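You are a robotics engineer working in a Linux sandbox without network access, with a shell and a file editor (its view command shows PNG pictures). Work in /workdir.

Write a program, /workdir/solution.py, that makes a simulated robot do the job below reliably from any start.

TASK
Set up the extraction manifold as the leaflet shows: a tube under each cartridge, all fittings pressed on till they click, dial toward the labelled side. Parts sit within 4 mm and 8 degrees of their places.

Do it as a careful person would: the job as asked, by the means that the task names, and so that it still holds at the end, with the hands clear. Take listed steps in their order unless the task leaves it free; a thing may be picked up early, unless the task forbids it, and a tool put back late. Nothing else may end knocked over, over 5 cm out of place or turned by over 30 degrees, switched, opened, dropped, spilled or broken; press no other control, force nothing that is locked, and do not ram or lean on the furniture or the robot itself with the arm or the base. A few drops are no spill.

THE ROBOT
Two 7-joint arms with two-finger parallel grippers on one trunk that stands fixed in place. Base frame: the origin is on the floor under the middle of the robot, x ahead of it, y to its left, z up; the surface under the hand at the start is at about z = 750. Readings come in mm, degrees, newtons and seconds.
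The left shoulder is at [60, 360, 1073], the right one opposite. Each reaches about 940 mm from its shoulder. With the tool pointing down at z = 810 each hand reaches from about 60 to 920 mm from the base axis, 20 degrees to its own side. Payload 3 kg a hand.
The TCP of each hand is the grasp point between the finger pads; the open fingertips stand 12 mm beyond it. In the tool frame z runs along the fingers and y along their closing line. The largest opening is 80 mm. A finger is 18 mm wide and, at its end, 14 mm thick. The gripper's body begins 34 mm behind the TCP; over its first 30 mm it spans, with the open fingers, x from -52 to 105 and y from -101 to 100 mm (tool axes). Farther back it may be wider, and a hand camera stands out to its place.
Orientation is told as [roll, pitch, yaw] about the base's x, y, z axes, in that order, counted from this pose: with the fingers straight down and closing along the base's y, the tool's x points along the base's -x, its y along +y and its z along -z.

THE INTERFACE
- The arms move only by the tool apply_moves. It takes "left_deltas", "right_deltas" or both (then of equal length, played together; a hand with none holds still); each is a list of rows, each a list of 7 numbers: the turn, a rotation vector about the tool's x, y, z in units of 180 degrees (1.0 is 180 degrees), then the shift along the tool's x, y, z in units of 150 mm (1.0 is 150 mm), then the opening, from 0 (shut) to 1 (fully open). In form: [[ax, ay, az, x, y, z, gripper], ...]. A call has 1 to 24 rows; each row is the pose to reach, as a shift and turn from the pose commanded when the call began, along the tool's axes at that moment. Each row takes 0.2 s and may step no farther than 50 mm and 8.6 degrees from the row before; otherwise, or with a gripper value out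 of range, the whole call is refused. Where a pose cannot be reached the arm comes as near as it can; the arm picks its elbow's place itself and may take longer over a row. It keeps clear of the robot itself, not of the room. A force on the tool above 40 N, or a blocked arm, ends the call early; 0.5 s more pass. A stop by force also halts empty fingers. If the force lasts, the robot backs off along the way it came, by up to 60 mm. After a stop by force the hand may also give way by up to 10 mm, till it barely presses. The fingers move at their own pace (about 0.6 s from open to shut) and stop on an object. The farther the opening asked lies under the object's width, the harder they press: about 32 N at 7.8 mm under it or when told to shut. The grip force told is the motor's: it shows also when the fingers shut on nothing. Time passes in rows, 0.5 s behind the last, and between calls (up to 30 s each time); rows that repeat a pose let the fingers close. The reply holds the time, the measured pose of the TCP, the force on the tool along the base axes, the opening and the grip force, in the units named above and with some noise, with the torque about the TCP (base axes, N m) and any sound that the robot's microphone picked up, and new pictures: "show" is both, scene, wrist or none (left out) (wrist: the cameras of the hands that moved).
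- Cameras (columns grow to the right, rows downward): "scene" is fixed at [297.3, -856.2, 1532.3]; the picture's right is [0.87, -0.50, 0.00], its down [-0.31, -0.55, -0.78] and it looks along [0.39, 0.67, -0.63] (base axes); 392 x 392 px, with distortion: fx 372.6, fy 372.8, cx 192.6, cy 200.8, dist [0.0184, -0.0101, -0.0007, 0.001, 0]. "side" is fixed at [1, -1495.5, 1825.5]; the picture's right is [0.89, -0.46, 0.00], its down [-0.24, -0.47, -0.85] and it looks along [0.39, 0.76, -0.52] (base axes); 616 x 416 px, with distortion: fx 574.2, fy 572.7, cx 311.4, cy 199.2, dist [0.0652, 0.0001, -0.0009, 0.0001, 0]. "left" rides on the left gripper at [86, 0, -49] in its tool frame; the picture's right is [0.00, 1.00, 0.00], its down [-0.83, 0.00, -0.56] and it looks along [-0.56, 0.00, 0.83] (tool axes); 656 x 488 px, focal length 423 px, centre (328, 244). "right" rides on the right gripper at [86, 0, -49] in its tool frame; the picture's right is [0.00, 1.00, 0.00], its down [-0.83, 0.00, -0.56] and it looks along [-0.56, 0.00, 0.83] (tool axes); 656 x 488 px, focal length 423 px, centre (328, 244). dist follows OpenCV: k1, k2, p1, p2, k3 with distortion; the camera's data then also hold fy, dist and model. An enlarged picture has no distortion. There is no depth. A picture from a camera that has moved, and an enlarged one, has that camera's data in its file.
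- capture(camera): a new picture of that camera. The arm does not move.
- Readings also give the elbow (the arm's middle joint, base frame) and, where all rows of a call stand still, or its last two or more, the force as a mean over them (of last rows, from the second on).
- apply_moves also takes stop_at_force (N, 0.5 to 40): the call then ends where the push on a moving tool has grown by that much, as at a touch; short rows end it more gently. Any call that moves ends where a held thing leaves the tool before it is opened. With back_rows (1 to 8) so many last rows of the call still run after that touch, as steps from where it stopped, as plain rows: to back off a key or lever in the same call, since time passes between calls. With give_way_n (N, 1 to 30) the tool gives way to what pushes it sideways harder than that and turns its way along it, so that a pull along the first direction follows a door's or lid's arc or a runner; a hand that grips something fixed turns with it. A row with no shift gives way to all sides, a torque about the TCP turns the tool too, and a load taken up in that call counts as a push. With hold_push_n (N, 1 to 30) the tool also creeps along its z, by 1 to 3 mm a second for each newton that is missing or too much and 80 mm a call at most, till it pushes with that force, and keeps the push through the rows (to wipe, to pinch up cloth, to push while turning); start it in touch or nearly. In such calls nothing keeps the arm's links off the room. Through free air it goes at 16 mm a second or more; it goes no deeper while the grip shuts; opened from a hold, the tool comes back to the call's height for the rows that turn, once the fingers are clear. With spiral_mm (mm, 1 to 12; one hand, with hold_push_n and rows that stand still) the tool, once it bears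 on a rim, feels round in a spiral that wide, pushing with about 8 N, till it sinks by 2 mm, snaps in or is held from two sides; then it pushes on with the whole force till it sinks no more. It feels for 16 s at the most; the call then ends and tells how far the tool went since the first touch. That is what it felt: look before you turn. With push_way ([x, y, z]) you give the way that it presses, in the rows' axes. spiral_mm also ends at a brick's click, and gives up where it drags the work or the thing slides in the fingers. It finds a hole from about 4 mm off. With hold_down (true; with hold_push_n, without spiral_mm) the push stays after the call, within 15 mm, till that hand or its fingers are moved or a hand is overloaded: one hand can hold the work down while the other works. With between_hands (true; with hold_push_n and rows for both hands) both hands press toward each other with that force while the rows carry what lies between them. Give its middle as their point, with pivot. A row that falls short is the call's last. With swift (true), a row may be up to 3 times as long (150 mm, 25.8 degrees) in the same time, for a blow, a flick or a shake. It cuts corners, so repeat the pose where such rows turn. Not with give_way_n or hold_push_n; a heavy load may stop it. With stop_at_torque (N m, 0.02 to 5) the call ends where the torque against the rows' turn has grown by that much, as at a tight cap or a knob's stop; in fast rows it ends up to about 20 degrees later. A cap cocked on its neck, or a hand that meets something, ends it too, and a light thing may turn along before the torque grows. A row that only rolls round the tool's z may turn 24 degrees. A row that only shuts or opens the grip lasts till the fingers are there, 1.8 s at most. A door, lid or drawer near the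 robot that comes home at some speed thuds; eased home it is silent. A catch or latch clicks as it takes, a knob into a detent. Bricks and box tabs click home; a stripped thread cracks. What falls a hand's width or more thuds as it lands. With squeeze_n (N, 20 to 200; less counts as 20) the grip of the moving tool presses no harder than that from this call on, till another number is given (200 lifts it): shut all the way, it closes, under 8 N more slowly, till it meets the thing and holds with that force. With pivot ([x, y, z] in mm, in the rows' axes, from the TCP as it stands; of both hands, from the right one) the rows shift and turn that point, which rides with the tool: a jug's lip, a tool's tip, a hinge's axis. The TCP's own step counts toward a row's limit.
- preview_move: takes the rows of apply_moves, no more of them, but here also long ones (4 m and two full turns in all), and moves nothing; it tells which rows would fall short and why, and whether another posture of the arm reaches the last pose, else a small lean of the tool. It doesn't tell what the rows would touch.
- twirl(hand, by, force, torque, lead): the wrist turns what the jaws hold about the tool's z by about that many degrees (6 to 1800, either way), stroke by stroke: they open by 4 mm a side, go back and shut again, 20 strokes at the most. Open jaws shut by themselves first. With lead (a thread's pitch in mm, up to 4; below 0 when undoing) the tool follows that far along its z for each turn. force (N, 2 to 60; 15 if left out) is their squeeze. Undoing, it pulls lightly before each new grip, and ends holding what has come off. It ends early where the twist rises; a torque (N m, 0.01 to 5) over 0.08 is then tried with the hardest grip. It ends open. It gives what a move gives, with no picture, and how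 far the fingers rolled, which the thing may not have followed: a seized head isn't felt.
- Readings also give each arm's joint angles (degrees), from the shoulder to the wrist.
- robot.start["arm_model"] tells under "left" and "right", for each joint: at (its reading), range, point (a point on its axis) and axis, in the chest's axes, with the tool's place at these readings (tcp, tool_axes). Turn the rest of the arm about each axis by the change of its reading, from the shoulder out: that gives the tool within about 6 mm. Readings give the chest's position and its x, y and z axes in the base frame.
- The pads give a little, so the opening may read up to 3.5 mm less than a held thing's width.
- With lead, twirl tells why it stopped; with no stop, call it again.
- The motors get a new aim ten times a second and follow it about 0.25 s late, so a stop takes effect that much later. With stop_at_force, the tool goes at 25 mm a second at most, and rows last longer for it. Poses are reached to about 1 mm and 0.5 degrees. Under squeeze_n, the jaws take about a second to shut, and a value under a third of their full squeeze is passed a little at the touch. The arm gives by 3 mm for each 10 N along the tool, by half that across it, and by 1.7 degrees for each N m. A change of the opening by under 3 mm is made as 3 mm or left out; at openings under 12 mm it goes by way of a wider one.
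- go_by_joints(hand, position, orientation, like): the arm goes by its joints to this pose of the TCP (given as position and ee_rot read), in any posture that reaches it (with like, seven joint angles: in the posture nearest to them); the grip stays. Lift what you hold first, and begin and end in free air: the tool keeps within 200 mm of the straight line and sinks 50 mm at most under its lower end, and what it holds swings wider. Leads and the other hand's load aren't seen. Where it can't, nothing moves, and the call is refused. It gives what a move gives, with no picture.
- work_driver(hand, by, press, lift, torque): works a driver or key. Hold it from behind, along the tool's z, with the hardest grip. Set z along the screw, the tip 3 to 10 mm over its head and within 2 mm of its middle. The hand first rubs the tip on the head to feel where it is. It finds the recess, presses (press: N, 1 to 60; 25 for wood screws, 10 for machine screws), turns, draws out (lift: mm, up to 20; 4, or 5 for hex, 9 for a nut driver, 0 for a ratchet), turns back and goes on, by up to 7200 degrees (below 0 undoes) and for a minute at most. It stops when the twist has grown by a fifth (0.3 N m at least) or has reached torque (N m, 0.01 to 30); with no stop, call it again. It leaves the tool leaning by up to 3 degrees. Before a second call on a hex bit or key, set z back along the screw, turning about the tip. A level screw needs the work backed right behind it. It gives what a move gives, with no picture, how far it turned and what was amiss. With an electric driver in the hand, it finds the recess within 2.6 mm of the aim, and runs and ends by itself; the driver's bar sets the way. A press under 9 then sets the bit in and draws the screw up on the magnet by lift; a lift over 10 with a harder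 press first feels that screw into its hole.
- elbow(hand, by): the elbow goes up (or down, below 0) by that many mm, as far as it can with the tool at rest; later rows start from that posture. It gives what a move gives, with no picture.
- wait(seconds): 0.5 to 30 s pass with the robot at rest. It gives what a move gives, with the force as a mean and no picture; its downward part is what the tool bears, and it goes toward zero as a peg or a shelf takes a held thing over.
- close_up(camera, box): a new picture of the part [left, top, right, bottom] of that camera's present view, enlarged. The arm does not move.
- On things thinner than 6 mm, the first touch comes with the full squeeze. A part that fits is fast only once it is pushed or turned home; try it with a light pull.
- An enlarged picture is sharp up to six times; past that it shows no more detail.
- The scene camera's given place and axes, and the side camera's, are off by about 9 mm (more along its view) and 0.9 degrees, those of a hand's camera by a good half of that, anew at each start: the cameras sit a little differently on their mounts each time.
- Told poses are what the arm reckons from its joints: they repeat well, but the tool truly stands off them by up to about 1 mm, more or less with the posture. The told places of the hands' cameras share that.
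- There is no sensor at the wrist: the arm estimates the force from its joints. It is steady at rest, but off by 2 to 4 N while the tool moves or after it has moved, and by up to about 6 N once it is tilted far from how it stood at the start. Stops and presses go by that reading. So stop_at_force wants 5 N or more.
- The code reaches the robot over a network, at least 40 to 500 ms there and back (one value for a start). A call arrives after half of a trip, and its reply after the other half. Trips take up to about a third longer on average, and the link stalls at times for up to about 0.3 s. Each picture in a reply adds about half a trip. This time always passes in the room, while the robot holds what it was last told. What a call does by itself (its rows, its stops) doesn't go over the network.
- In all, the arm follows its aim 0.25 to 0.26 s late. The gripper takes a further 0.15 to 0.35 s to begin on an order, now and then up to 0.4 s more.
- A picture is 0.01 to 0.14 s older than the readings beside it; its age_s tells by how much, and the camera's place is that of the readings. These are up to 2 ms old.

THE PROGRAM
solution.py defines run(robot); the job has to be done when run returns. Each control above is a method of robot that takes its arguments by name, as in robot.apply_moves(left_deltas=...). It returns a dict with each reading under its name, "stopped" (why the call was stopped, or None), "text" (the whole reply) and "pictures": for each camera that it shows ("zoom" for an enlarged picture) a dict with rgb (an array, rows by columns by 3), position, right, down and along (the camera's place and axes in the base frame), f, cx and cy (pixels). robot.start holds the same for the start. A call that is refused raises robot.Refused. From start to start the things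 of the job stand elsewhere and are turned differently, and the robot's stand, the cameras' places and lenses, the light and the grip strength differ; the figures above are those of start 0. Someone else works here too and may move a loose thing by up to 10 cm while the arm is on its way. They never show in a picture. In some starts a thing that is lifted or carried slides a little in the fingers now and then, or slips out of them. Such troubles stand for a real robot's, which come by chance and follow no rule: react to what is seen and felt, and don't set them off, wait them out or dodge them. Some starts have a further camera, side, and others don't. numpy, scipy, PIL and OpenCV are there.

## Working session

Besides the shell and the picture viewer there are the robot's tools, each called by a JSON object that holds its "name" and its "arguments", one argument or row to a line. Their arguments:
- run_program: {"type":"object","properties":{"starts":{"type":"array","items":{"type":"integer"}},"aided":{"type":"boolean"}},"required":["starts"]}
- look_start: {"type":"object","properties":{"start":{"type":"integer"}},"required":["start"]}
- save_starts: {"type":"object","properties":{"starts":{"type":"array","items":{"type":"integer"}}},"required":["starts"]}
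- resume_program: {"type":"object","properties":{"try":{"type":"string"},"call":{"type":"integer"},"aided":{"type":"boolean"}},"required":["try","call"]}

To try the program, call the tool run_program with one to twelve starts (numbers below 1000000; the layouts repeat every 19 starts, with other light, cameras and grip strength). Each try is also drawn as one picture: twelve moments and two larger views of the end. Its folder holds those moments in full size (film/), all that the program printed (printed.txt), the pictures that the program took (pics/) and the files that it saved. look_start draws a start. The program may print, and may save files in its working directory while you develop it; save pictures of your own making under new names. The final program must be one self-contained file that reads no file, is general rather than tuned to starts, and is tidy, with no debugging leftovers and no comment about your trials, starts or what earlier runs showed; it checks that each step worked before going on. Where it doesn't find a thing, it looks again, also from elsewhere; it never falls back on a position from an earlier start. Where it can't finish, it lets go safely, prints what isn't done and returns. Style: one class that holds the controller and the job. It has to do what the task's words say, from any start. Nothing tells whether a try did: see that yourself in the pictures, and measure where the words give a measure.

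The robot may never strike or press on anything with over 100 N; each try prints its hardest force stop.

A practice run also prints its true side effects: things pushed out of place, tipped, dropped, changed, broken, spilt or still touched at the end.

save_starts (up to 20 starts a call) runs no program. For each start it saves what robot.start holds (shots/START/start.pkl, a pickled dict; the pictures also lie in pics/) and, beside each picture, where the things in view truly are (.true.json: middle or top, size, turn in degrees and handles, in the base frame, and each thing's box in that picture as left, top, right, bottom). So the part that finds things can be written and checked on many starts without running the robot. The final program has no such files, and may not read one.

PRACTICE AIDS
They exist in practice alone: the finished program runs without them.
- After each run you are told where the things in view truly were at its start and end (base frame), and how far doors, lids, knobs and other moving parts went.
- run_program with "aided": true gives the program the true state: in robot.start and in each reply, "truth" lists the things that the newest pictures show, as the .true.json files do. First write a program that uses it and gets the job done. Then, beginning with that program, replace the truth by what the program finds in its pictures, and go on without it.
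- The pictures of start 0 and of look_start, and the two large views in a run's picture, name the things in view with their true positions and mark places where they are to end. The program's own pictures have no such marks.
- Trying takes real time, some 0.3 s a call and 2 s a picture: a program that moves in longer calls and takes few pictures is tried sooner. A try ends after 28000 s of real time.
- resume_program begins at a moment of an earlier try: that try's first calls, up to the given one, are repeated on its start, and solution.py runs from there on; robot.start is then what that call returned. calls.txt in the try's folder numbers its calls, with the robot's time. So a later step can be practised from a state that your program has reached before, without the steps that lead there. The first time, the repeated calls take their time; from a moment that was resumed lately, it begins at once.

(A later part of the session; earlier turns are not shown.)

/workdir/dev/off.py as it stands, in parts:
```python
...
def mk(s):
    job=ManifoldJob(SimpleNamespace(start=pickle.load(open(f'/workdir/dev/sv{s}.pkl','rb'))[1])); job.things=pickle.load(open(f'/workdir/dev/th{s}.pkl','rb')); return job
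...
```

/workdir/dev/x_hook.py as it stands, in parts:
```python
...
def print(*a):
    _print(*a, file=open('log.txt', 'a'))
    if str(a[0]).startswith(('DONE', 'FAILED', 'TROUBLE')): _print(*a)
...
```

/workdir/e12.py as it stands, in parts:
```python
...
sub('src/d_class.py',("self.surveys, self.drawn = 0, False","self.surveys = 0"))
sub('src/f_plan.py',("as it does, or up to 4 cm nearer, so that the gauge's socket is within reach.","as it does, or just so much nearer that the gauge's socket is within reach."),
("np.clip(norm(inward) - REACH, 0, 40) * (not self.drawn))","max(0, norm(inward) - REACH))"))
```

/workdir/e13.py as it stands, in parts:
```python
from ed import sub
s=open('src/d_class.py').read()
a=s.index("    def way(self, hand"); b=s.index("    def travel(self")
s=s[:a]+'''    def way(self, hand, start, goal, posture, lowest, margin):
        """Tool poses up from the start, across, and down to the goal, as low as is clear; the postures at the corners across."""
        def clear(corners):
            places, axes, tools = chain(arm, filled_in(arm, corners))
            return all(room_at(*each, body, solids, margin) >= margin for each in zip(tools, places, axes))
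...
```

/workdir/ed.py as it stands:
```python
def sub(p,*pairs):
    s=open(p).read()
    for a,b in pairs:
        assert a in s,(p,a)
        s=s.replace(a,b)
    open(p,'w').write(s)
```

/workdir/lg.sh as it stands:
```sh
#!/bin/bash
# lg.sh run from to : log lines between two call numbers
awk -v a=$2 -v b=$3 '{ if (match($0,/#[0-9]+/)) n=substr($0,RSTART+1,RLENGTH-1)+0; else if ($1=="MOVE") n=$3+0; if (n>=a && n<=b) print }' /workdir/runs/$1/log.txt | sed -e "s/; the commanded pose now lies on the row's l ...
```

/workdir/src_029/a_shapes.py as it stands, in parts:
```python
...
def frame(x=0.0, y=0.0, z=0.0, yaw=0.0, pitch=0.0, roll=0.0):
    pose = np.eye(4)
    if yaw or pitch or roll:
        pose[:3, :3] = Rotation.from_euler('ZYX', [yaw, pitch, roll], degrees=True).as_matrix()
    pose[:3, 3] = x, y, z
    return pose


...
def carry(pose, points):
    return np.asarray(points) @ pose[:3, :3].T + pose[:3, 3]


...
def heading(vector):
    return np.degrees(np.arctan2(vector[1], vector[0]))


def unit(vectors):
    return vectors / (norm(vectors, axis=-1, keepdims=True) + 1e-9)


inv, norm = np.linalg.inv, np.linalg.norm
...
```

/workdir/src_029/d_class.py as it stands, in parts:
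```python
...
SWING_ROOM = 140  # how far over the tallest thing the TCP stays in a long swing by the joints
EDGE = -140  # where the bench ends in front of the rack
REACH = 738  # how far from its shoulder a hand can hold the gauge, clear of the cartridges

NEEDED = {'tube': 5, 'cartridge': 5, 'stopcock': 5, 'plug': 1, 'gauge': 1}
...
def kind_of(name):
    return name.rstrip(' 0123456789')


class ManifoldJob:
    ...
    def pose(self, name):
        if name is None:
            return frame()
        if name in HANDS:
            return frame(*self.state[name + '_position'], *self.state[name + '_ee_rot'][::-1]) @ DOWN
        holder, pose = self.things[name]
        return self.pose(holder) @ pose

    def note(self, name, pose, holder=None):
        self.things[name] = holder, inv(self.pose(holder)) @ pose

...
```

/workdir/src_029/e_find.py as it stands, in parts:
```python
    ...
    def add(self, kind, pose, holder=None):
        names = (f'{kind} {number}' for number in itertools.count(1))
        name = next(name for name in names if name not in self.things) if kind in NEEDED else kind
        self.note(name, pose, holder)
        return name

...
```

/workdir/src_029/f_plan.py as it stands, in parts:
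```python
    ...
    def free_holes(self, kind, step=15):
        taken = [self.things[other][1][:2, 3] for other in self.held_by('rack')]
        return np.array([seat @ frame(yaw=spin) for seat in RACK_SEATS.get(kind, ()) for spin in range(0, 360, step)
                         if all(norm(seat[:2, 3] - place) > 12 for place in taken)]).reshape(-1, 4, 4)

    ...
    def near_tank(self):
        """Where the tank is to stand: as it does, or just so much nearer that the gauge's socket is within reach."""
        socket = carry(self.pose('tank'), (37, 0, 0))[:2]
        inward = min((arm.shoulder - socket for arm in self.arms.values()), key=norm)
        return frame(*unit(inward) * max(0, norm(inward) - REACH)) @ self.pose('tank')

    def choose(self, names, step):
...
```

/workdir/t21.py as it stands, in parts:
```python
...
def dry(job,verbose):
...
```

View /workdir/v.png

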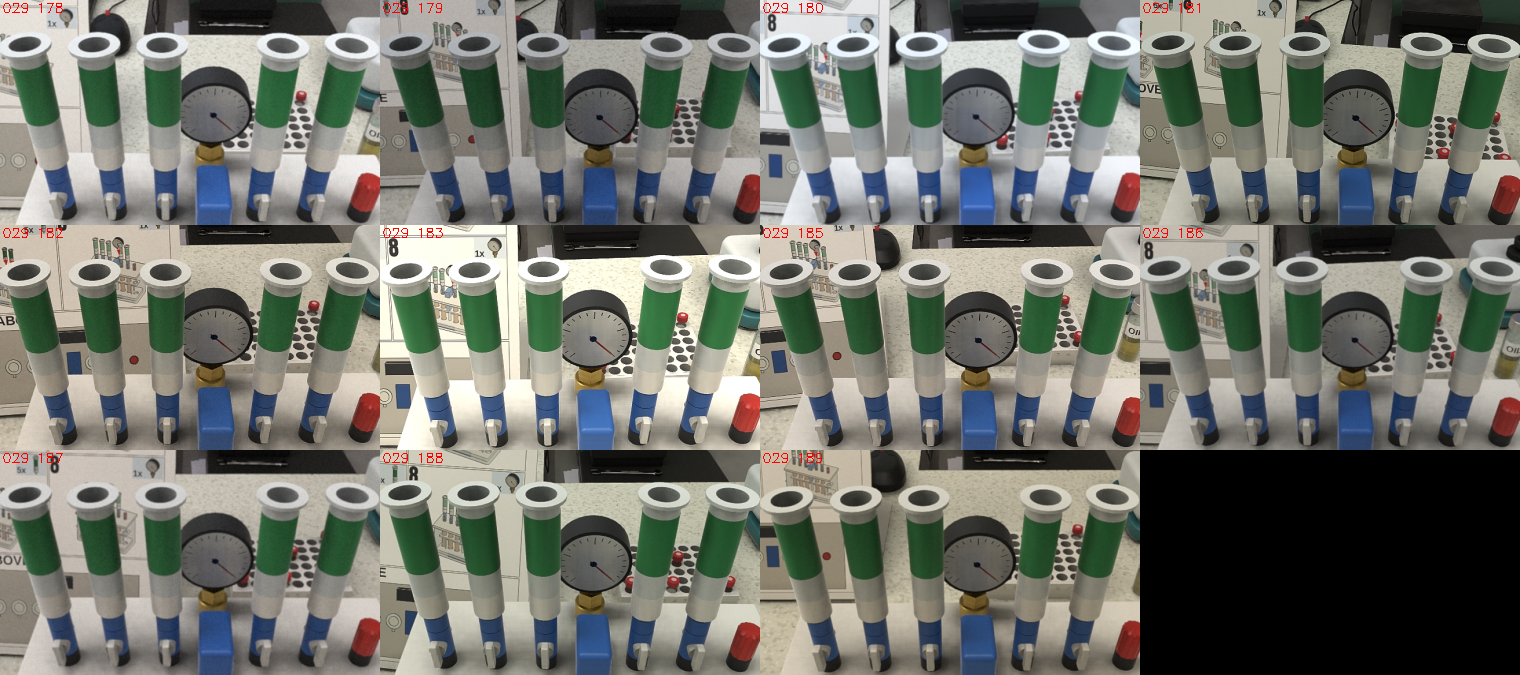

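```bash
cd /workdir; ls runs/029_start184 runs/029_start184/film | head -60 | tr '\n' ' '; grep -h TROUBLE runs/02[2-9]_*/log.txt | sed 's/TROUBLE step [0-9]* call [0-9]* //' | sort | uniq -c | sort -rn | head -30; grep -l 'tank is not where' runs/*/log.txt; cat dev/off.py
```

```text
runs/029_start184: calls.txt film film.png log.txt pics printed.txt solution.py state0016.pkl state0029.pkl state0062.pkl state0073.pkl state0090.pkl state0104.pkl state0118.pkl state0136.pkl state0154.pkl state0172.pkl state0190.pkl state0208.pkl survey0061.pkl survey0103.pkl survey0117.pkl survey0133.pkl survey0151.pkl survey0169.pkl survey0187.pkl survey0205.pkl v020.jpg v020.pkl v029.jpg v029.pkl v033.jpg v033.pkl v035.jpg v035.pkl v040.jpg v040.pkl v066.jpg v066.pkl v075.jpg v075.pkl v077.jpg v077.pkl v082.jpg v082.pkl v084.jpg v084.pkl v090.jpg v090.pkl  runs/029_start184/film: 00_0s.png 01_38s.png 02_62s.png 03_86s.png 04_105s.png 05_142s.png 06_170s.png 07_216s.png      18 the stopcock is not where it should be
     17 a thing has slipped out of the jaws
     15 no gauge can be reached
     14 no stopcock is to be seen
     10 the cartridge is not where it should be
      8 the left arm does not get there
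      8 no tube can be reached
      8 no gauge is to be seen
      7 the right arm does not get there
      6 the left arm was stopped on its way: it found no way there; nothing moved
      5 the hand met something on its way to the stopcock
      5 no stopcock can be reached
      4 the stopcock was missed
      4 the stopcock does not go in
      4 the right arm was stopped on its way: it found no way there; nothing moved
      4 the rack is not where it was
      4 the carrier does not go in
      4 no plug is to be seen
      3 the plug was missed
      3 the plug is not where it should be
      3 the hand met something on its way to the cartridge
      2 the left arm was stopped on its way: stopped (left hand): the held thing left the tool; the commanded pose is 
      2 the gauge is not where it should be
      2 the cartridge does not go in
      1 the tank is not where it was
      1 the stopcock is not where it was
      1 the right arm was stopped on its way: stopped in row 5 (right hand): the held thing left the tool; the command
      1 the right arm was stopped on its way: stopped in row 22 (right hand): the held thing left the tool; the comman
      1 the right arm was stopped on its way: stopped in row 11 (right hand): the held thing left the tool; the comman
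      1 the right arm was stopped on its way: stopped (right hand): the held thing left the tool; the commanded pose i
runs/029_start184/log.txt
import pickle,time,sys,glob,json,os,re
from PIL import Image
import numpy as np
np.set_printoptions(suppress=True,precision=2,linewidth=200)
exec(''.join(open(f).read() for f in sorted(glob.glob('/workdir/src/*.py'))))
def show(p):
    if p is None: return 'None'
    z=p[:3,2]; return '%6.1f %6.1f %6.1f lean %5.1f to %6.1f  x-axis %6.1f/%5.1f'%(*p[:3,3],np.degrees(np.arccos(np.clip(z[2],-1,1))),heading(z),heading(p[:3,0]),np.degrees(np.arcsin(np.clip(p[2,0],-1,1))))
def load(s,recal=False):
    views,st,last,m=pickle.load(open(f'/workdir/dev/sv{s}.pkl','rb'))
    job=ManifoldJob(SimpleNamespace(start=st)); job.state=last
    for h in HANDS:
        job.white[h]=np.median(views[h][0].rgb.reshape(-1,3),0)+1
        for v in views[h]: v.image=balanced(v.rgb,job.white[h])
        if recal: m[h]=camera_mount(views[h])
        job.mount[h]=m[h]
    if recal:
        pickle.dump(({h:[SimpleNamespace(**{k:x for k,x in vars(v).items() if k not in('image','tints','classes')}) for v in views[h]] for h in HANDS},st,last,m),open(f'/workdir/dev/sv{s}.pkl','wb'))
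    return job,[v for p in zip(views['left'],views['right']) for v in p]
def draw(job,v,names=None,sc=1):
    im=cv2.resize(v.rgb,None,fx=sc,fy=sc,interpolation=cv2.INTER_CUBIC)
    for n in names or job.things:
        P,N,ch=outline(kind_of(n),job.pose(n),v,v.hand+job.shapes([n]))
        for u,c in zip(project(v,P),ch): cv2.circle(im,tuple(np.round(((u+.5)*sc-.5)*8).astype(int).tolist()),6,(255,0,255) if c.any() else (255,255,0),-1,cv2.LINE_AA,3)
    return im[::-1,::-1]
def sheet(ims,cols,out='/workdir/v.png'):
    ims=list(ims)
    while len(ims)%cols: ims.append(ims[0]*0)
    Image.fromarray(np.vstack([np.hstack(ims[i:i+cols]) for i in range(0,len(ims),cols)])).save(out)
def truth(s):
    return [t for t in json.load(open(f'/workdir/shots/{s%19}/pics/000_scene.true.json'))['things']]
def detail(kind,pose,v,others,reach=1,size=(490,365),pad=12):
    P,N,ch=outline(kind,pose,v,v.hand+others)
    if not len(P): return np.zeros((size[1],size[0],3),np.uint8)
    sh,cl,px=edge_shifts(v,P,N,ch,reach)
    U=project(v,P); U2=project(v,P+sh[:,None]*N)
    lo,hi=U.min(0)-pad,U.max(0)+pad; sc=min(size[0]/(hi-lo)[0],size[1]/(hi-lo)[1]); o=(lo+hi)/2-np.array(size)/2/sc
    im=cv2.warpAffine(v.rgb,np.array([[sc,0,-o[0]*sc],[0,sc,-o[1]*sc]]),size,flags=cv2.INTER_CUBIC)
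    for u,u2,c,k in zip(U,U2,cl,ch):
        col=(0,255,0) if c>0.3 else (255,255,0) if c>0.1 else (255,0,0)
        a,b=[tuple(np.round((w-o)*sc*8).astype(int).tolist()) for w in (u,u2)]
        cv2.line(im,a,b,col,1,cv2.LINE_AA,3); cv2.circle(im,a,12 if k.any() else 6,col,-1,cv2.LINE_AA,3)
    return np.ascontiguousarray(im[::-1,::-1])
KN={'glass manifold tank':('tank',(0,11.5,61)),'white tube carrier':('carrier',(0,0,51)),'white manifold lid':('lid',(0,0,21)),'amber test tube':('tube',(0,0,50)),'blue stopcock':('stopcock',(-4,0,18.5)),'green sorbent cartridge':('cartridge',(0,0,38.2))}
def getv(run,n):
    d=glob.glob(f'/workdir/runs/{run}')[0]
    v=SimpleNamespace(**pickle.load(open(f'{d}/v{n:03d}.pkl','rb'))); v.rgb=np.array(Image.open(f'{d}/v{n:03d}.jpg')); v.image=balanced(v.rgb,v.white); return v
def over(v,fits=None,key='pose'):
    im=v.rgb.copy()
    for f in fits or v.fits:
        P,N,ch=outline(f['kind'],f[key],v,v.hand+f['others'])
        if not len(P): continue
        sh,cl,px=edge_shifts(v,P,N,ch,1.5)
        for u,u2,c,k in zip(project(v,P),project(v,P+sh[:,None]*N),cl,ch):
            col=(0,255,0) if c>0.3 else (255,255,0) if c>0.1 else (255,0,0)
            a,b=[tuple(np.round(w*8).astype(int).tolist()) for w in (u,u2)]
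            cv2.line(im,a,b,col,1,cv2.LINE_AA,3); cv2.circle(im,a,10 if k.any() else 5,col,-1,cv2.LINE_AA,3)
    return np.ascontiguousarray(im[::-1,::-1])
def tl(T):
    y,p,r=Rotation.from_matrix((T@DOWN)[:3,:3]).as_euler('ZYX',degrees=True); return '%.0f/%.0f'%(y,p)+('r%.0f'%r if abs(r)>8 else '')
def mk(s):
    job=ManifoldJob(SimpleNamespace(start=pickle.load(open(f'/workdir/dev/sv{s}.pkl','rb'))[1])); job.things=pickle.load(open(f'/workdir/dev/th{s}.pkl','rb')); return job
def built(s,upto):
    job=mk(s)
    for step in range(upto):
        kind,host,seat,depth=STEPS[step]; host=job.placed.get(host,host)
        n=[n for n in job.things if kind_of(n)==kind and n not in job.placed.values()][0]
        job.things[n]=(host,seat); job.placed[step]=n
    return job
def why(job,name,tool,opening):
    o=[]
    for h in HANDS:
        j,r=postures(job.arms[h],tool[None]); o.append('%s%d'%(h[0],r[0]))
    for gi,g in enumerate(hand_balls(opening)):
        for n in job.things:
            if n==name: continue
            r=room_around(tool,g,stack(moved(job.pose(n),SHAPES[kind_of(n)])),9)
            rb=room_around(tool,g,stack(moved(frame(5000),SHAPES['plug'])),9)
            if r<4 and r<rb: o.append('g%d:%s %.1f'%(gi,n,r))
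        if rb<4: o.append('g%d:bench %.1f'%(gi,rb))
    return tl(tool)+' '+' '.join(o)
def resurvey(f):
    views,st,state=pickle.load(open(f,'rb'))
    job=ManifoldJob.__new__(ManifoldJob); vars(job).update(dict(doubted=[],clicked=None),**st,state=state)
    for h in HANDS:
        for v in views[h]: v.image=balanced(v.rgb,job.white[h])
        a=job.arms[h]; a.shoulder,a.other_shoulder=carry(a.chest,[a.point[0],a.point[0]*(1,-1,1)])[:,:2]
    return job,[v for p in zip(views['left'],views['right']) for v in p]
def count(job,k): return sum(kind_of(n)==k for n in job.things)
```

View /workdir/runs/029_start184/film.png

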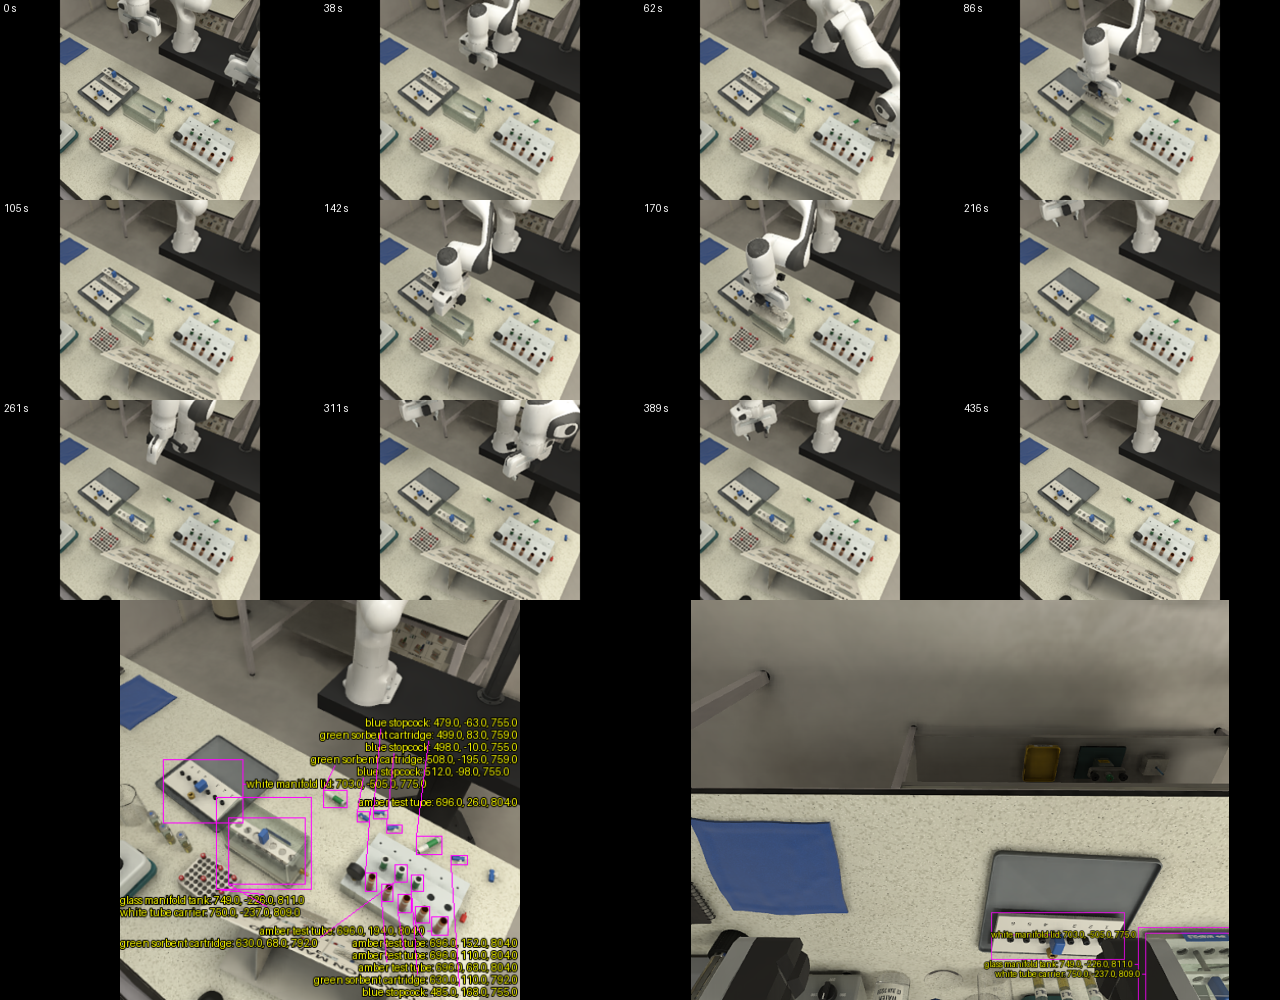

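```bash
cd /workdir; export OMP_NUM_THREADS=1; cat > q1.py <<'E'
import sys; A=sys.argv[1:]; sys.argv=['x']
exec(open('t21.py').read().split("if __name__")[0])
for s in map(int,A[0].split(',')):
  for x in map(float,A[1].split(',')):
    job=mk(s); r=job.pose('rack'); p=inv(r)@job.pose('tank'); x0=p[0,3]; p[0,3]=x; job.note('tank',r@p)
    # stand loose parts out of the way: only the seats matter here
    for n in [n for n in job.things if kind_of(n) in NEEDED and job.things[n][0] is None]:
        k=kind_of(n); job.things[n]=('rack',job.free_holes(k,360)[0]@frame(yaw=0))
    t0=time.time(); n,o=dry(job,False)
    print(s,'rack %.0f tank %.0f>%.0f>%.0f yaw %.0f'%(r[0,3],x0,x,(inv(r)@job.pose('tank'))[0,3],heading(p[:3,0])),'t%.0f'%(time.time()-t0),n,o[:200],flush=True)
E
python q1.py 13,4,11 145,160,175 > o1.txt 2>&1 & python q1.py 2,12,3 145,160,175 > o2.txt 2>&1; wait; cat o1.txt o2.txt
```

```text
13 rack 563 tank 112>145>145 yaw 1 t13 21 ga1 R -0/8>2/8 0.9
13 rack 563 tank 112>160>160 yaw 1 t14 21 ga1 R -0/8>2/8 0.9
13 rack 563 tank 112>175>175 yaw 1 t32 26 FAIL no tube can be reached  133.9   42.0    4.8 lean   0.0 to  118.9  | FAIL no tube can be reached  134.3   42.0    4.0 lean   0.0 to   78.9  | FAIL no tube can be reached  134.3   42.0    4.0 lean 
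4 rack 462 tank 104>145>145 yaw 0 t13 20 ga1 R -4/15r-16>-4/15r-16 1.4
4 rack 462 tank 104>160>160 yaw 0 t13 20 ga1 R -4/15r-16>-4/15r-16 1.4
4 rack 462 tank 104>175>175 yaw 0 t32 25 FAIL no tube can be reached  134.2   42.0    4.3 lean   0.1 to  130.5  | FAIL no tube can be reached  134.3   42.0    4.0 lean   0.0 to -126.9  | FAIL no tube can be reached  134.3   42.0    4.0 lean 
11 rack 513 tank 106>145>145 yaw -1 t13 20 ga1 R -2/8r-15>-3/8r-15 2.4
11 rack 513 tank 106>160>160 yaw -1 t12 20 ga1 R -2/8r-15>-3/8r-15 2.5
11 rack 513 tank 106>175>175 yaw -1 t29 25 FAIL no tube can be reached  134.0   41.9    4.7 lean   0.1 to  142.0  | FAIL no tube can be reached  134.3   42.0    4.0 lean   0.0 to  -89.6  | FAIL no tube can be reached  134.3   42.0    4.0 lean 
2 rack 560 tank 111>145>145 yaw -1 t12 20 ga1 R -0/8>-1/8 0.8
2 rack 560 tank 111>160>160 yaw -1 t12 20 ga1 R -0/8>-1/8 0.8
2 rack 560 tank 111>175>175 yaw -1 t30 25 FAIL no tube can be reached  134.2   42.0    4.2 lean   0.1 to   96.1  | FAIL no tube can be reached  134.3   42.0    4.0 lean   0.0 to -158.5  | FAIL no tube can be reached  134.3   42.0    4.0 lean 
12 rack 462 tank 113>145>145 yaw -3 t11 20 ga1 L -4/15r-15>-7/15r-16 1.6
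12 rack 462 tank 113>160>160 yaw -3 t14 20 FAIL no tube can be reached  134.5   42.3    3.8 lean   0.2 to  126.8  | ga1 R -2/8r-15>-5/8r-15 2.3
12 rack 462 tank 113>175>175 yaw -3 t30 25 FAIL no tube can be reached  134.5   42.3    3.8 lean   0.2 to  126.8  | FAIL no tube can be reached  134.3   42.0    4.0 lean   0.0 to   65.1  | FAIL no tube can be reached  134.3   42.0    4.0 lean 
3 rack 564 tank 103>145>145 yaw 1 t28 23 ga1 R 90/8>150/8 @134,2 1.4 | ga1 R 60/8>1/8 0.8
3 rack 564 tank 103>160>160 yaw 1 t28 23 ga1 R 90/8>150/8 @134,2 1.3 | ga1 R 60/8>1/8 0.8
3 rack 564 tank 103>175>175 yaw 1 t43 27 FAIL no tube can be reached  134.0   42.0    4.8 lean   0.1 to -132.3  | FAIL no tube can be reached  134.3   42.0    4.0 lean   0.0 to   99.5  | FAIL no tube can be reached  134.3   42.0    4.0 lean 
```

```bash
cd /workdir; python - <<'E'
from ed import sub
sub('src/f_plan.py',('''        """Where the tank is to stand: as it does, or just so much nearer that the gauge's socket is within reach."""
        socket = carry(self.pose('tank'), (37, 0, 0))[:2]
        inward = min((arm.shoulder - socket for arm in self.arms.values()), key=norm)
        return frame(*unit(inward) * max(0, norm(inward) - REACH)) @ self.pose('tank')
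''','''        """Where the tank is to stand: as it does, or just so much nearer that it is off the leaflet and within reach."""
        rack, tank = self.pose('rack'), self.pose('tank')
        tank = frame(*rack[:2, 0] * min(0, DEEPEST - (inv(rack) @ tank)[0, 3])) @ tank
        socket = carry(tank, (37, 0, 0))[:2]
        inward = min((arm.shoulder - socket for arm in self.arms.values()), key=norm)
        return frame(*unit(inward) * max(0, norm(inward) - REACH)) @ tank
'''))
sub('src/d_class.py',('''EDGE = -140  # where the bench ends in front of the rack
''','''EDGE = -140  # where the bench ends in front of the rack
DEEPEST = 150  # how far behind the rack's first row the tank may stand, to leave the hand room before the leaflet
'''))
E
for f in $(grep -l FAILED runs/02[3-9]_*/log.txt); do echo "$f: $(grep -E 'TROUBLE|FAILED' $f | sed 's/TROUBLE //; s/ call [0-9]*//' | cut -c1-62 | uniq -c | sed 's/^ *//' | head -5 | tr '\n' ';')"; done; python m9.py 2>/dev/null | tail -40 | cut -c1-170
```

```text
runs/023_start118/log.txt: 1 FAILED step 18 KeyError('middle') ['    self.state = self.robo;
runs/024_start130/log.txt: 1 step 0 the left arm was stopped on its way: stopped (left hand;5 step 11 no stopcock can be reached;1 FAILED gave up step 11 t754;
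runs/025_start137/log.txt: 2 step 8 the left arm does not get there;2 step 9 the left arm was stopped on its way: it found no way th;2 step 9 the left arm does not get there;1 step 9 the left arm was stopped on its way: it found no way th;1 FAILED gave up step 9 t636;
runs/025_start140/log.txt: 1 step 0 the right arm was stopped on its way: stopped in row 22;5 step 11 no stopcock is to be seen;1 FAILED gave up step 11 t647;
runs/025_start141/log.txt: 1 step 11 the stopcock does not go in;1 step 12 the right arm was stopped on its way: stopped (right h;4 step 12 no plug is to be seen;1 FAILED gave up step 12 t876;
runs/026_start160/log.txt: 1 step 0 the carrier does not go in;8 step 18 no gauge can be reached;1 FAILED gave up step 18 t1374;
runs/027_start149/log.txt: 1 step 18 a thing has slipped out of the jaws;7 step 18 no gauge can be reached;1 FAILED gave up step 18 t1277;
runs/027_start153/log.txt: 1 step 0 a thing has slipped out of the jaws;8 step 11 no stopcock is to be seen;1 FAILED gave up step 11 t1019;
runs/028_start170/log.txt: 1 step 6 no lid can be reached;1 step 12 the plug does not go in;8 step 18 no gauge is to be seen;1 FAILED gave up step 18 t1365;
runs/029_start184/log.txt: 1 step 0 the tank is not where it was;8 step 1 no tube can be reached;1 FAILED gave up step 1 t434;
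017_start0 stopc dt6 ap23 row 23 from [ -79.  212. -153.] at rack [  81. -213.  197.] LOST
017_start10 carri dt2 ap14 row 5 from [   1.   -0. -137.] at rack [  22. -501.  230.] d[-0.  1.]=1 z87
017_start4 stopc dt4 ap3 go0 row None from [ -13. -262.  -67.] at rack [-68. 207. 103.] ?
019_start102 gauge dt2 ap15 row 6 from [   1.    0. -167.] at rack [139.   1. 246.] d[  76. -126.]=147 z9
019_start107 stopc dt7 ap24 ap10 row 6 from [ 103.   50. -110.] at rack [ -86. -213.  125.] d[  5. -85.]=85 z6
019_start114 tube  dt1 ap10 row 5 from [  -0.    2. -116.] at rack [134. 125. 211.] d[1. 2.]=2 z47
022_start111 carri dt1 ap15 row 5 from [  -0.    0. -127.] at rack [  14. -512.  221.] d[ 0. -2.]=2 z87
022_start113 gauge dt2 ap11 row 6 from [  0.  -2. -45.] at rack [134.   4. 124.] LOST
022_start113 stopc dt4 ap9 go0 row None from [  -4.    8. -296.] at rack [-77.  24. 312.] LOST
022_start122 stopc dt3 ap9 row 9 from [  -0.    1. -310.] at rack [-52. 275. 326.] d[-43.  47.]=63 z6
024_start124 plug  dt4 ap16 ap4 row 1 from [164. 248. -16.] at rack [-79.  45.  29.] d[-1.  0.]=1 z6
024_start128 tube  dt2 ap13 row 4 from [ -0.  -1. -93.] at rack [134.  42. 193.] d[ 0. -0.]=0 z48
024_start130 stopc dt5 ap8 go0 row None from [  14. -206. -273.] at rack [-13.  -9. 288.] d[ 31. 188.]=191 z20
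024_start132 stopc dt8 ap9 go0 ap6 row 5 from [ -85.  284. -102.] at rack [ -7.   6. 117.] d[ 7. -6.]=9 z28
025_start140 stopc dt5 ap24 row 22 from [  80. -139. -103.] at rack [-79. -61. 118.] LOST
025_start141 stopc dt8 ap22 ap2 ap24 row 6 from [ -91.  247. -133.] at rack [  94. -247.  176.] d[-25.  11.]=27 z138
025_start141 plug  dt5 ap9 go0 row None from [ -10.  -52. -283.] at rack [ -98. -191.  298.] LOST
025_start146 stopc dt3 ap14 row 11 from [ 13.  29. -35.] at rack [-91. -92.  48.] d[12.  3.]=13 z5
026_start166 carri dt2 ap23 row 5 from [  0.   0. -98.] at rack [  23. -511.  191.] d[2. 4.]=4 z87
026_start166 lid dt1 ap21 row 5 from [ -1.  -0. -96.] at rack [ 131. -468.  142.] d[-0. -1.]=1 z34
027_start148 stopc dt6 ap3 go0 go0 go0 row None from [-59.   8. -68.] at rack [-29.   1.  83.] d[21. 24.]=32 z19
027_start148 stopc dt3 ap3 go0 row None from [-16.  -0. -59.] at rack [-71.   7.  75.] d[-60.  14.]=61 z6
027_start148 cartr dt5 ap3 go0 go0 row None from [-64.  48. -67.] at rack [-69. 134.  84.] d[ 182. -306.]=356 z217
027_start149 gauge dt2 ap22 row 5 from [  0.  -0. -86.] at rack [135.   1. 164.] d[  6. -76.]=76 z9
027_start153 stopc dt8 ap24 ap11 row 5 from [  84. -232.  -84.] at rack [-76.  42.  99.] LOST
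027_start163 cartr dt5 ap24 row 22 from [130. 303. -54.] at rack [-76. -32.  69.] d[-7. 31.]=32 z10
028_start167 stopc dt640 row 6 from [-108.  219. -153.] at rack [ 109. -220.  197.] d[-33. -18.]=38 z138
028_start167 gauge dt2 ap24 row 7 from [   0.    0. -135.] at rack [140.   2. 214.] d[-134.  -59.]=147 z9
028_start173 gauge dt3 ap24 row 6 from [   0.    0. -109.] at rack [141.   1. 188.] d[-37. -14.]=39 z54
028_start176 stopc dt2 ap2 row 2 from [  0.   0. -25.] at rack [-89. -98.  40.] d[ 7. 13.]=15 z6
029_start178 carri dt2 ap22 row 5 from [  0.  -1. -97.] at rack [  22. -492.  191.] d[-1.  5.]=5 z87
029_start182 carri dt2 ap23 row 6 from [   0.   -0. -119.] at rack [  19. -484.  213.] d[-3. -2.]=3 z87
029_start183 lid dt2 ap22 row 6 from [   0.   -0. -131.] at rack [ 135. -477.  177.] d[-5.  6.]=8 z34
029_start187 lid dt2 ap22 row 7 from [   0.   -0. -135.] at rack [ 121. -474.  181.] d[13.  6.]=15 z34
029_start189 stopc dt7 ap24 ap4 row 1 from [  12. -274.  -19.] at rack [-83.  77.  30.] d[ 2. 13.]=13 z6
```

```bash
cd /workdir; W=150 ./lg.sh 029_start183 305 345; W=150 ./lg.sh 029_start181 262 276;  W=150 ./lg.sh 029_start189 303 317
```

```text
 #305 t512 r n7 sw p[360.1 -89.8 802.8] F[1. 1.1 1.3] o21.8 g0 
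 fit v306 stopcock 0.84 d[-0.2 0. -0. ] r[ 4.3 -7.9 1.1]
MOVE call 306 t512 step 8: stopcock 5 right 118/51>20/-39 to rack [0. 0. 5.] cost 1.3 
 #307 t515 r n5 sw p[357.8 -89.1 803.8] F[0.7 2.1 1. ] o21.8 g0 
 fit v308 stopcock 0.82 d[-0. -0.4 -0. ] r[-0.6 1.5 -0.1]
 #309 t516 r n3 p[ 371.1 -113.5 780.5] F[0.7 0.8 1.4] o21.8 g0 
 #310 t518 r n5 {F10} p[ 380. -130.7 765.9] F[0.6 1.3 1.5] o21.8 g0 
 #311 t519 r n1 p[ 380.1 -130.7 765.9] F[0.6 1.2 1.4] o10.2 g40 
 #312 t521 r n2 sw p[ 380.2 -130.7 790.7] F[1.1 0.5 0.4] o10.2 g40 
 joints [ 60.4 16.7 -13.2 135.7 -26.7 44.5 -17.6] asked [ 62.9 16.8 -15.8 136. -25.7 43.9 -18.5]
 #313 t523 r go_by n0 p[404.5 -59.4 836.4] F[1.1 0.4 0.2] o10.2 g40 
 joints [ 78.1 18.9 -30.3 137.1 -5.1 20.7 1.8] asked [ 80.1 19.3 -32.1 137.3 -3.1 20.4 0.2]
 #314 t524 r go_by n0 p[428.8 11. 851.2] F[ 0.2 -0.6 -0.9] o10.2 g40 
 joints [ 94.9 38. -37.2 134.5 27.2 -14.6 21.5] asked [ 94.9 38. -37. 134.4 28. -14.8 21. ]
 #315 t526 r go_by n0 p[452.7 80.5 842.7] F[ 2.5 -0.3 -2.9] o10.2 g40 
 #316 t526 r n1 sw p[452.3 81.3 843. ] F[ 0.6 -1.3 -2.1] o10.2 g40 
 fit v317 stopcock 0.23 d[-0.6 0.3 0.3] r[ 0.2 -0.8 142.5]
 fit v317 stopcock 0.85 d[-5.8 -0.4 -4.1] r[ 0.1 5.1 -31.3]
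 fit v317 stopcock 0.80 d[-0.5 -0.3 -0. ] r[-0.4 0.8 -0.4]
MOVE call 317 t526 step 8: stopcock 5 right 20/-39>111/-44r-4 to lid [ 0. 53. 20.] cost 0.3 
 #318 t529 r n2 sw p[451.8 81.8 853.3] F[ 2.4 0. -0.9] o10.2 g40 
 joints [121.9 23. -75.3 131.4 21.9 24.1 -1.1] asked [122.2 23.8 -75.7 131.3 24.3 24.3 -3. ]
 #319 t531 r go_by n0 p[477.5 50.8 988.1] F[ 1. -0.7 0. ] o10.1 g40 
 joints [ 99.9 13.9 -60.3 125.8 21.8 37.2 -24.6] asked [ 97. 12.8 -57.4 125.9 19.6 36.9 -23.2]
 #320 t532 r go_by n0 p[503.6 19.6 988.5] F[ 2. -1.2 -0.4] o10.1 g40 
 joints [ 62.5 10.2 -29.7 121.7 29.3 46.1 -53.7] asked [ 65.2 10.7 -32.6 121.5 29.9 46.5 -54.2]
 #321 t534 r go_by n0 p[528.4 -11.5 988.5] F[-0.1 -1. -0.6] o10.1 g40 
 joints [ 36.1 11.6 -10.6 118.9 41.7 53.4 -87.7] asked [ 37.8 11.7 -12.4 118.9 42. 53.6 -88. ]
 #322 t536 r go_by n0 p[554.1 -42.4 988.3] F[ 0.6 -1.2 -0.6] o10.1 g40 
 joints [ 13.1 14.3 5.7 117.2 52. 58.6 -122.6] asked [ 14. 14.3 4.8 117.2 52.2 58.8 -123. ]
 #323 t537 r go_by n0 p[579.3 -73.5 987.8] F[ 1. -0.4 -1.9] o10.1 g40 
 #324 t538 r n2 sw p[578.6 -73.6 949.5] F[ 1.4 -2.1 -1.4] o10.1 g39 
 fit v325 stopcock 0.84 d[0. 0.1 0.3] r[ 0.3 -0. -0.1]
 fit v325 lid 0.73 d[-0.7 2.1 0.8] r[-0. 0. -0.1]
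 #326 t540 r n2 p[579.6 -71.4 937. ] F[ 1. -2. -1.1] o10.1 g40 
 fit v327 stopcock 0.85 d[ 0.4 0.8 -0.1] r[ 0.8 -0.5 -0.1]
 fit v327 lid 0.73 d[-0.5 1.9 1. ] r[-0. -0. -0.2]
 #328 t543 r n24 {F24} p[579. -71.8 933. ] F[ 2. -1.4 1.9] o10.2 g40 stopped in row 13: FORCE 
 #329 t544 r n1 p[578. -72.3 946.7] F[ 0.8 -1.2 -1.5] o10.1 g41 
TROUBLE step 8 call 329 the stopcock does not go in
 #330 t545 r n1 p[578. -72.1 947. ] F[ 0.7 -1.3 -1.4] o10.1 g40 
 #331 t546 r n3 sw p[577.8 -71.8 983.7] F[ 0.2 -1.7 0.7] o10.1 g40 
 joints [ 24.8 14.7 -1.6 114.4 39.1 60. -90.1] asked [ 27. 14.9 -3.9 114.2 39.6 60.5 -90.4]
 #332 t548 r go_by n0 p[562.3 -51.8 983.9] F[ 0.2 -1.2 -0.1] o10.1 g40 
 joints [ 38.4 15.7 -11. 111.3 28.5 62.6 -60.9] asked [ 41.1 15.8 -14. 111.4 29.5 62.8 -61.5]
 #333 t550 r go_by n0 p[547. -30.9 983.7] F[-0.2 -2.1 -2.2] o10.1 g40 
 joints [ 53.2 17. -21.5 109.3 19.6 64.3 -33.9] asked [ 55.6 17.2 -24.1 109.4 20.3 64.3 -34.4]
 #334 t551 r go_by n0 p[531.2 -11.5 983.8] F[-0.8 -1.5 -0.6] o10.1 g40 
 joints [ 70.8 19.5 -34.9 108.4 12.3 64.6 -9.1] asked [ 70.3 19.2 -34.3 108.6 11.9 64.2 -8.7]
 #335 t552 r go_by n0 p[515.9 8.3 983.7] F[ 0.9 0. -1.8] o10.1 g40 
 joints [ 81.8 20.5 -40.8 109.5 2.6 62. 17.2] asked [ 84.8 21.5 -44.2 109.6 4.2 62.1 16.1]
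 #336 t554 r go_by n0 p[500. 28.9 984.2] F[0. 0.1 0.4] o10.1 g40 
 joints [ 96.3 23.4 -51. 112. -4.7 57.7 42.1] asked [ 98.7 24.5 -53.6 112.2 -3.1 57.5 40.9]
 #337 t555 r go_by n0 p[484.7 49. 983.7] F[ 0.4 -0.5 0.6] o10.1 g40 
 joints [100.3 41.8 -49.1 117.3 -3.8 36.9 69.1] asked [101.4 42.4 -50.2 117.6 -2. 36.7 67.9]
 #338 t557 r go_by n0 p[469.4 69.5 848.4] F[ 1.9 -0.3 -0.6] o10.1 g40 
 joints [110.5 47.5 -55.5 120.7 -11.1 29.1 98.1] asked [110.7 47.6 -55.6 120.8 -11. 29. 98.2]
 #339 t558 r go_by n0 p[453.8 89.3 848.9] F[ 1.6 -0.5 -1. ] o10.1 g41 
 #340 t559 r n1 sw p[453. 88.5 848.6] F[1.1 0.7 0.2] o10.1 g40 
 fit v341 stopcock 0.83 d[0. 0.2 0.2] r[ 0.3 -0.2 -0.1]
 fit v341 rack 0.51 d[ 1. -0.8 0.3] r[ 0. -0. -0.]
 #342 t561 r n5 p[454.9 87.1 808. ] F[ 1.2 -0.2 0.8] o10.1 g40 
 fit v343 stopcock 0.86 d[-0.1 0.2 -0.3] r[0.3 0.4 0.2]
 fit v343 rack 0.49 d[ 0.9 -0.8 0.4] r[ 0. -0. -0.]
 #344 t562 r n3 p[453.9 88.1 799.8] F[0.9 0.1 0.1] o10.1 g40 
 #345 t563 r n1 p[453.9 88.1 797. ] F[ 0.2 -0.2 5.4] o10.1 g40 {'T': [-0.18, -0.22, 0.15]}
 #262 t451 r n4 p[ 660.1 -195.4 963.1] F[ 1. -0.4 -0.8] o33.4 g0 
 fit v263 stopcock 0.87 d[0.1 0.2 0.7] r[ 0.1 0. -0.1]
MOVE call 263 t451 step 8: stopcock 3 left -34/-0>-124/0 to rack [-67.5 153.6 6. ] cost 2.8 
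 #264 t454 r n3 sw p[ 659.9 -195.3 1068.2] F[ 1.5 -0.3 -0.6] o33.4 g0 
 joints [-54.6 -32.7 -4.3 145.9 -2.4 66.8 -57.3] asked [-54.8 -32.8 -4. 146. -2.3 66.7 -57.2]
 #265 t456 r go_by n0 p[ 249.1 -680.5 1100.2] F[ 0.5 0.3 -1.4] o33.4 g0 
 #266 t457 r n1 sw p[ 250.5 -679.7 1100. ] F[ 0.7 0.4 -0.5] o33.4 g0 
 #267 t458 l n1 sw p[ 251. 660.1 1101.2] F[ 1.3 -0.4 0.7] o21.7 g0 
 joints [48.3 39.6 2.7 61.6 -1.7 78.7 16.7] asked [49.7 39.7 0.4 61.5 -0.2 78.8 16. ]
 #268 t462 l go_by n0 p[ 540. -211.4 1063. ] F[ 2.9 -0.9 0.6] o21.7 g0 
 #269 t464 l n7 sw p[ 540.4 -209.8 822.8] F[ 1.4 -1.5 0.2] o21.7 g0 
 fit v270 stopcock 0.86 d[ 0.2 -0.6 0.2] r[ 1.7 -0.5 -0. ]
 #271 t465 l n3 p[ 540.5 -211.4 787.3] F[ 0.3 -0.1 0.6] o21.7 g0 
 #272 t467 l n5 {F10} p[ 540. -212.2 778.4] F[ 1.9 0.9 -0.6] o21.7 g0 stopped in row 4: FORCE 
 #273 t469 l n3 p[ 541.1 -211.3 823.3] F[ 0. 0.5 -0.5] o21.7 g0 
TROUBLE step 8 call 273 the hand met something on its way to the stopcock
 #274 t474 l n24 sw p[ 304.5 656.9 1105.1] F[ 1.8 -0.4 -0.2] o21.7 g0 
 #275 t476 l n5 sw p[ 250. 659.8 1099.4] F[ 1.9 -1.1 1.6] o21.7 g0 
 #276 t479 l n9 sw p[ 459.6 184.2 1128.5] F[ 0.9 -1.7 0.8] o80.2 g0 
 #303 t586 r n2 p[ 748.4 -170.2 934.2] F[-0.7 0.2 2.5] o10.4 g38 
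 fit v304 stopcock 0.82 d[0.2 0.3 0.1] r[ 0.3 -0.1 0.9]
 fit v304 lid 0.85 d[0.1 0. 0.1] r[-0. -0. -0.1]
 #305 t592 r n24 {F24} p[ 749.4 -170.3 922.1] F[-0.3 -1.5 5.3] o10.7 g38 stopped in row 21: FORCE {'heard': 'snap', 'T': [0.08, 0.01, -0.02]}
 #306 t593 r n1 p[ 747.3 -170.6 922.2] F[1.4 0.6 0.2] o10.4 g38 
 #307 t594 r n1 p[ 747.2 -170.6 923.4] F[0.7 0.4 0.6] o32.5 g0 
 #308 t596 r n4 p[ 747.7 -171. 968.1] F[-1.9 -1. -0.7] o32.5 g0 
 fit v309 stopcock 0.81 d[-1.3 -0.9 0.6] r[-0.1 -0.2 0.9]
MOVE call 309 t596 step 9: stopcock 5 left 94/51>-34/-40 to rack [0. 0. 5.] cost 1.2 
 #310 t598 r n3 sw p[ 747.1 -170.5 1073.3] F[-0.6 -0.9 -0.4] o32.5 g0 
 joints [-55.6 -32.9 -3.4 146.1 -1.7 66.6 -57.9] asked [-54.8 -32.7 -4. 146. -2.3 66.7 -57.2]
 #311 t602 r go_by n0 p[ 249.6 -679.9 1100.4] F[ 0.1 -0.4 -0.2] o32.5 g0 
 #312 t603 r n1 sw p[ 250.1 -679.9 1099.2] F[-0.3 -0.2 0.4] o32.5 g0 
 #313 t604 l n1 sw p[ 251.7 660.7 1101. ] F[ 0.3 -0.3 0. ] o22.0 g0 
 joints [-13.5 -2.6 2.2 127.6 53.5 73.4 58. ] asked [-11.7 -2.4 0.4 127.4 53.4 73.8 57.9]
 #314 t608 l go_by n0 p[ 566.2 318.4 1073.2] F[ 0.5 -0.3 0.2] o22.0 g0 
 #315 t610 l n7 sw p[566. 318.8 802.6] F[ 1.5 -1. -0.1] o22.0 g0 
 fit v316 stopcock 0.02 d[-1.7 -0.2 0. ] r[ 3.6 -59.7 -0.6]
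 fit v316 stopcock 0.03 d[-7.6 7.9 -0. ] r[ 4.4 -60.1 0.9]
TROUBLE step 9 call 316 the stopcock is not where it should be
 #317 t614 l n9 sw p[ 566. 317.2 1073.2] F[ 0.2 -0.3 -0.7] o22.0 g0 
 joints [-52.2 -36.2 -4.8 148.4 -3. 67.7 -55.1] asked [-53.4 -36.1 -3.8 148.4 -2.4 67.7 -55.5]
```

```bash
cd /workdir; export OMP_NUM_THREADS=1; cat audit.py; grep -n 'above 40\|40 N\|blocked' runs/029_start183/log.txt | cut -c1-260 | head; cat src/*.py > /tmp/clean.py; python - <<'E'
import ast,re,collections
s=open('/tmp/clean.py').read(); t=ast.parse(s)
words=collections.Counter(re.findall(r'[A-Za-z_]\w*',s))
names=set()
for n in ast.walk(t):
    if isinstance(n,(ast.FunctionDef,ast.ClassDef)): names.add(n.name)
    if isinstance(n,ast.Name) and isinstance(n.ctx,ast.Store): names.add(n.id)
    if isinstance(n,ast.alias): names.add(n.asname or n.name)
print('once:',[n for n in names if words[n]==1])
# unused locals/args
for f in ast.walk(t):
    if isinstance(f,ast.FunctionDef):
        st={n.id for n in ast.walk(f) if isinstance(n,ast.Name) and isinstance(n.ctx,ast.Store)}|{a.arg for a in f.args.args}
        ld={n.id for n in ast.walk(f) if isinstance(n,ast.Name) and isinstance(n.ctx,ast.Load)}
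        u=st-ld-{'_','self'}
        if u: print(f.name,u)
L=[len(l) for l in s.split('\n')]; print(len(L),max(L),sum(l>120 for l in L),sum(l>130 for l in L))
E
```

```text
# audit.py GLOB... : the last look of each run
exec(open('/workdir/dev/off.py').read())
ims=[]
for d in sorted(sum((glob.glob('runs/'+g) for g in sys.argv[1:]),[])):
    P=sorted(glob.glob(d+'/pics/*zoom*.png'),key=lambda f:int(re.findall(r'\d+',f.split('/')[-1])[0]))
    txt=open(d+'/printed.txt').read()
    if not P or not ('DONE' in txt or 'is set up' in txt): continue
    im=np.array(Image.open(P[-1]).convert('RGB'))[::-1,::-1]
    top=int(os.environ.get('TOP',60)); w=int(os.environ.get('W',380))
    im=cv2.resize(im[top:450],(w,int((450-top)*w/656)),interpolation=cv2.INTER_AREA); cv2.putText(im,d[5:].replace('_start',' '),(2,12),0,0.45,(255,0,0),1); ims.append(im)
print(len(ims)); sheet(ims,min(1540//w,len(ims)))
671:   #552 t914 r apply n1  p[463.6  85.9 783.8] F[ 0.7 -1.2  2.5] o10.9 g40 stopped in row 1 (right hand): the force on the tool passed its limit at 40 N (the readings are from after the stop) {'stops so far': '1, the hardest at 40 N'}
672:   #553 t919 r apply n23 {'swift': True} p[ 569.1 -198.7  931.1] F[ 1.5 -0.4 -0.8] o10.9 g40  {'stops so far': '1, the hardest at 40 N'}
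675:   #555 t920 r apply n1  p[ 569.6 -197.1  923.1] F[ 1.4 -0.5 -0.6] o10.9 g40  {'stops so far': '1, the hardest at 40 N'}
678:   #557 t923 r apply n7 {'swift': True} p[ 569.7 -197.9  937.2] F[ 0.5  0.5 -0.8] o10.9 g40  {'stops so far': '1, the hardest at 40 N'}
681:   #559 t924 r apply n2  p[ 569.9 -197.9  924.2] F[ 1.6  0.4 -0.2] o10.9 g40  {'stops so far': '1, the hardest at 40 N'}
684:   #561 t928 r apply n24 {'stop_at_force': 24} p[ 570.9 -197.2  911.9] F[0.4 0.2 0.3] o11.0 g40 stopped in row 19 (right hand): FORCE; the commanded pose now lies on the row's line, as far along as the tool got {'heard': 'snap', 'stops so far': '1, the har
685:   #562 t930 r apply n1  p[ 570.8 -197.3  911.9] F[0.7 0.5 0.6] o34.1 g0  {'stops so far': '1, the hardest at 40 N'}
686:   #563 t931 r apply n4  p[ 570.4 -197.2  956.5] F[ 1.  -0.6 -1.1] o34.1 g0  {'stops so far': '1, the hardest at 40 N'}
689:   #565 t936 r apply n13 {'swift': True} p[529.6 126.  871.8] F[ 1.3 -0.2 -0.4] o26.1 g0  {'stops so far': '1, the hardest at 40 N'}
691:   #567 t937 r apply n3  p[529.3 126.5 835.6] F[ 0.2 -1.3 -0.4] o26.1 g0  {'stops so far': '1, the hardest at 40 N'}
once: ['run', '__init__']
1702 144 66 11
```

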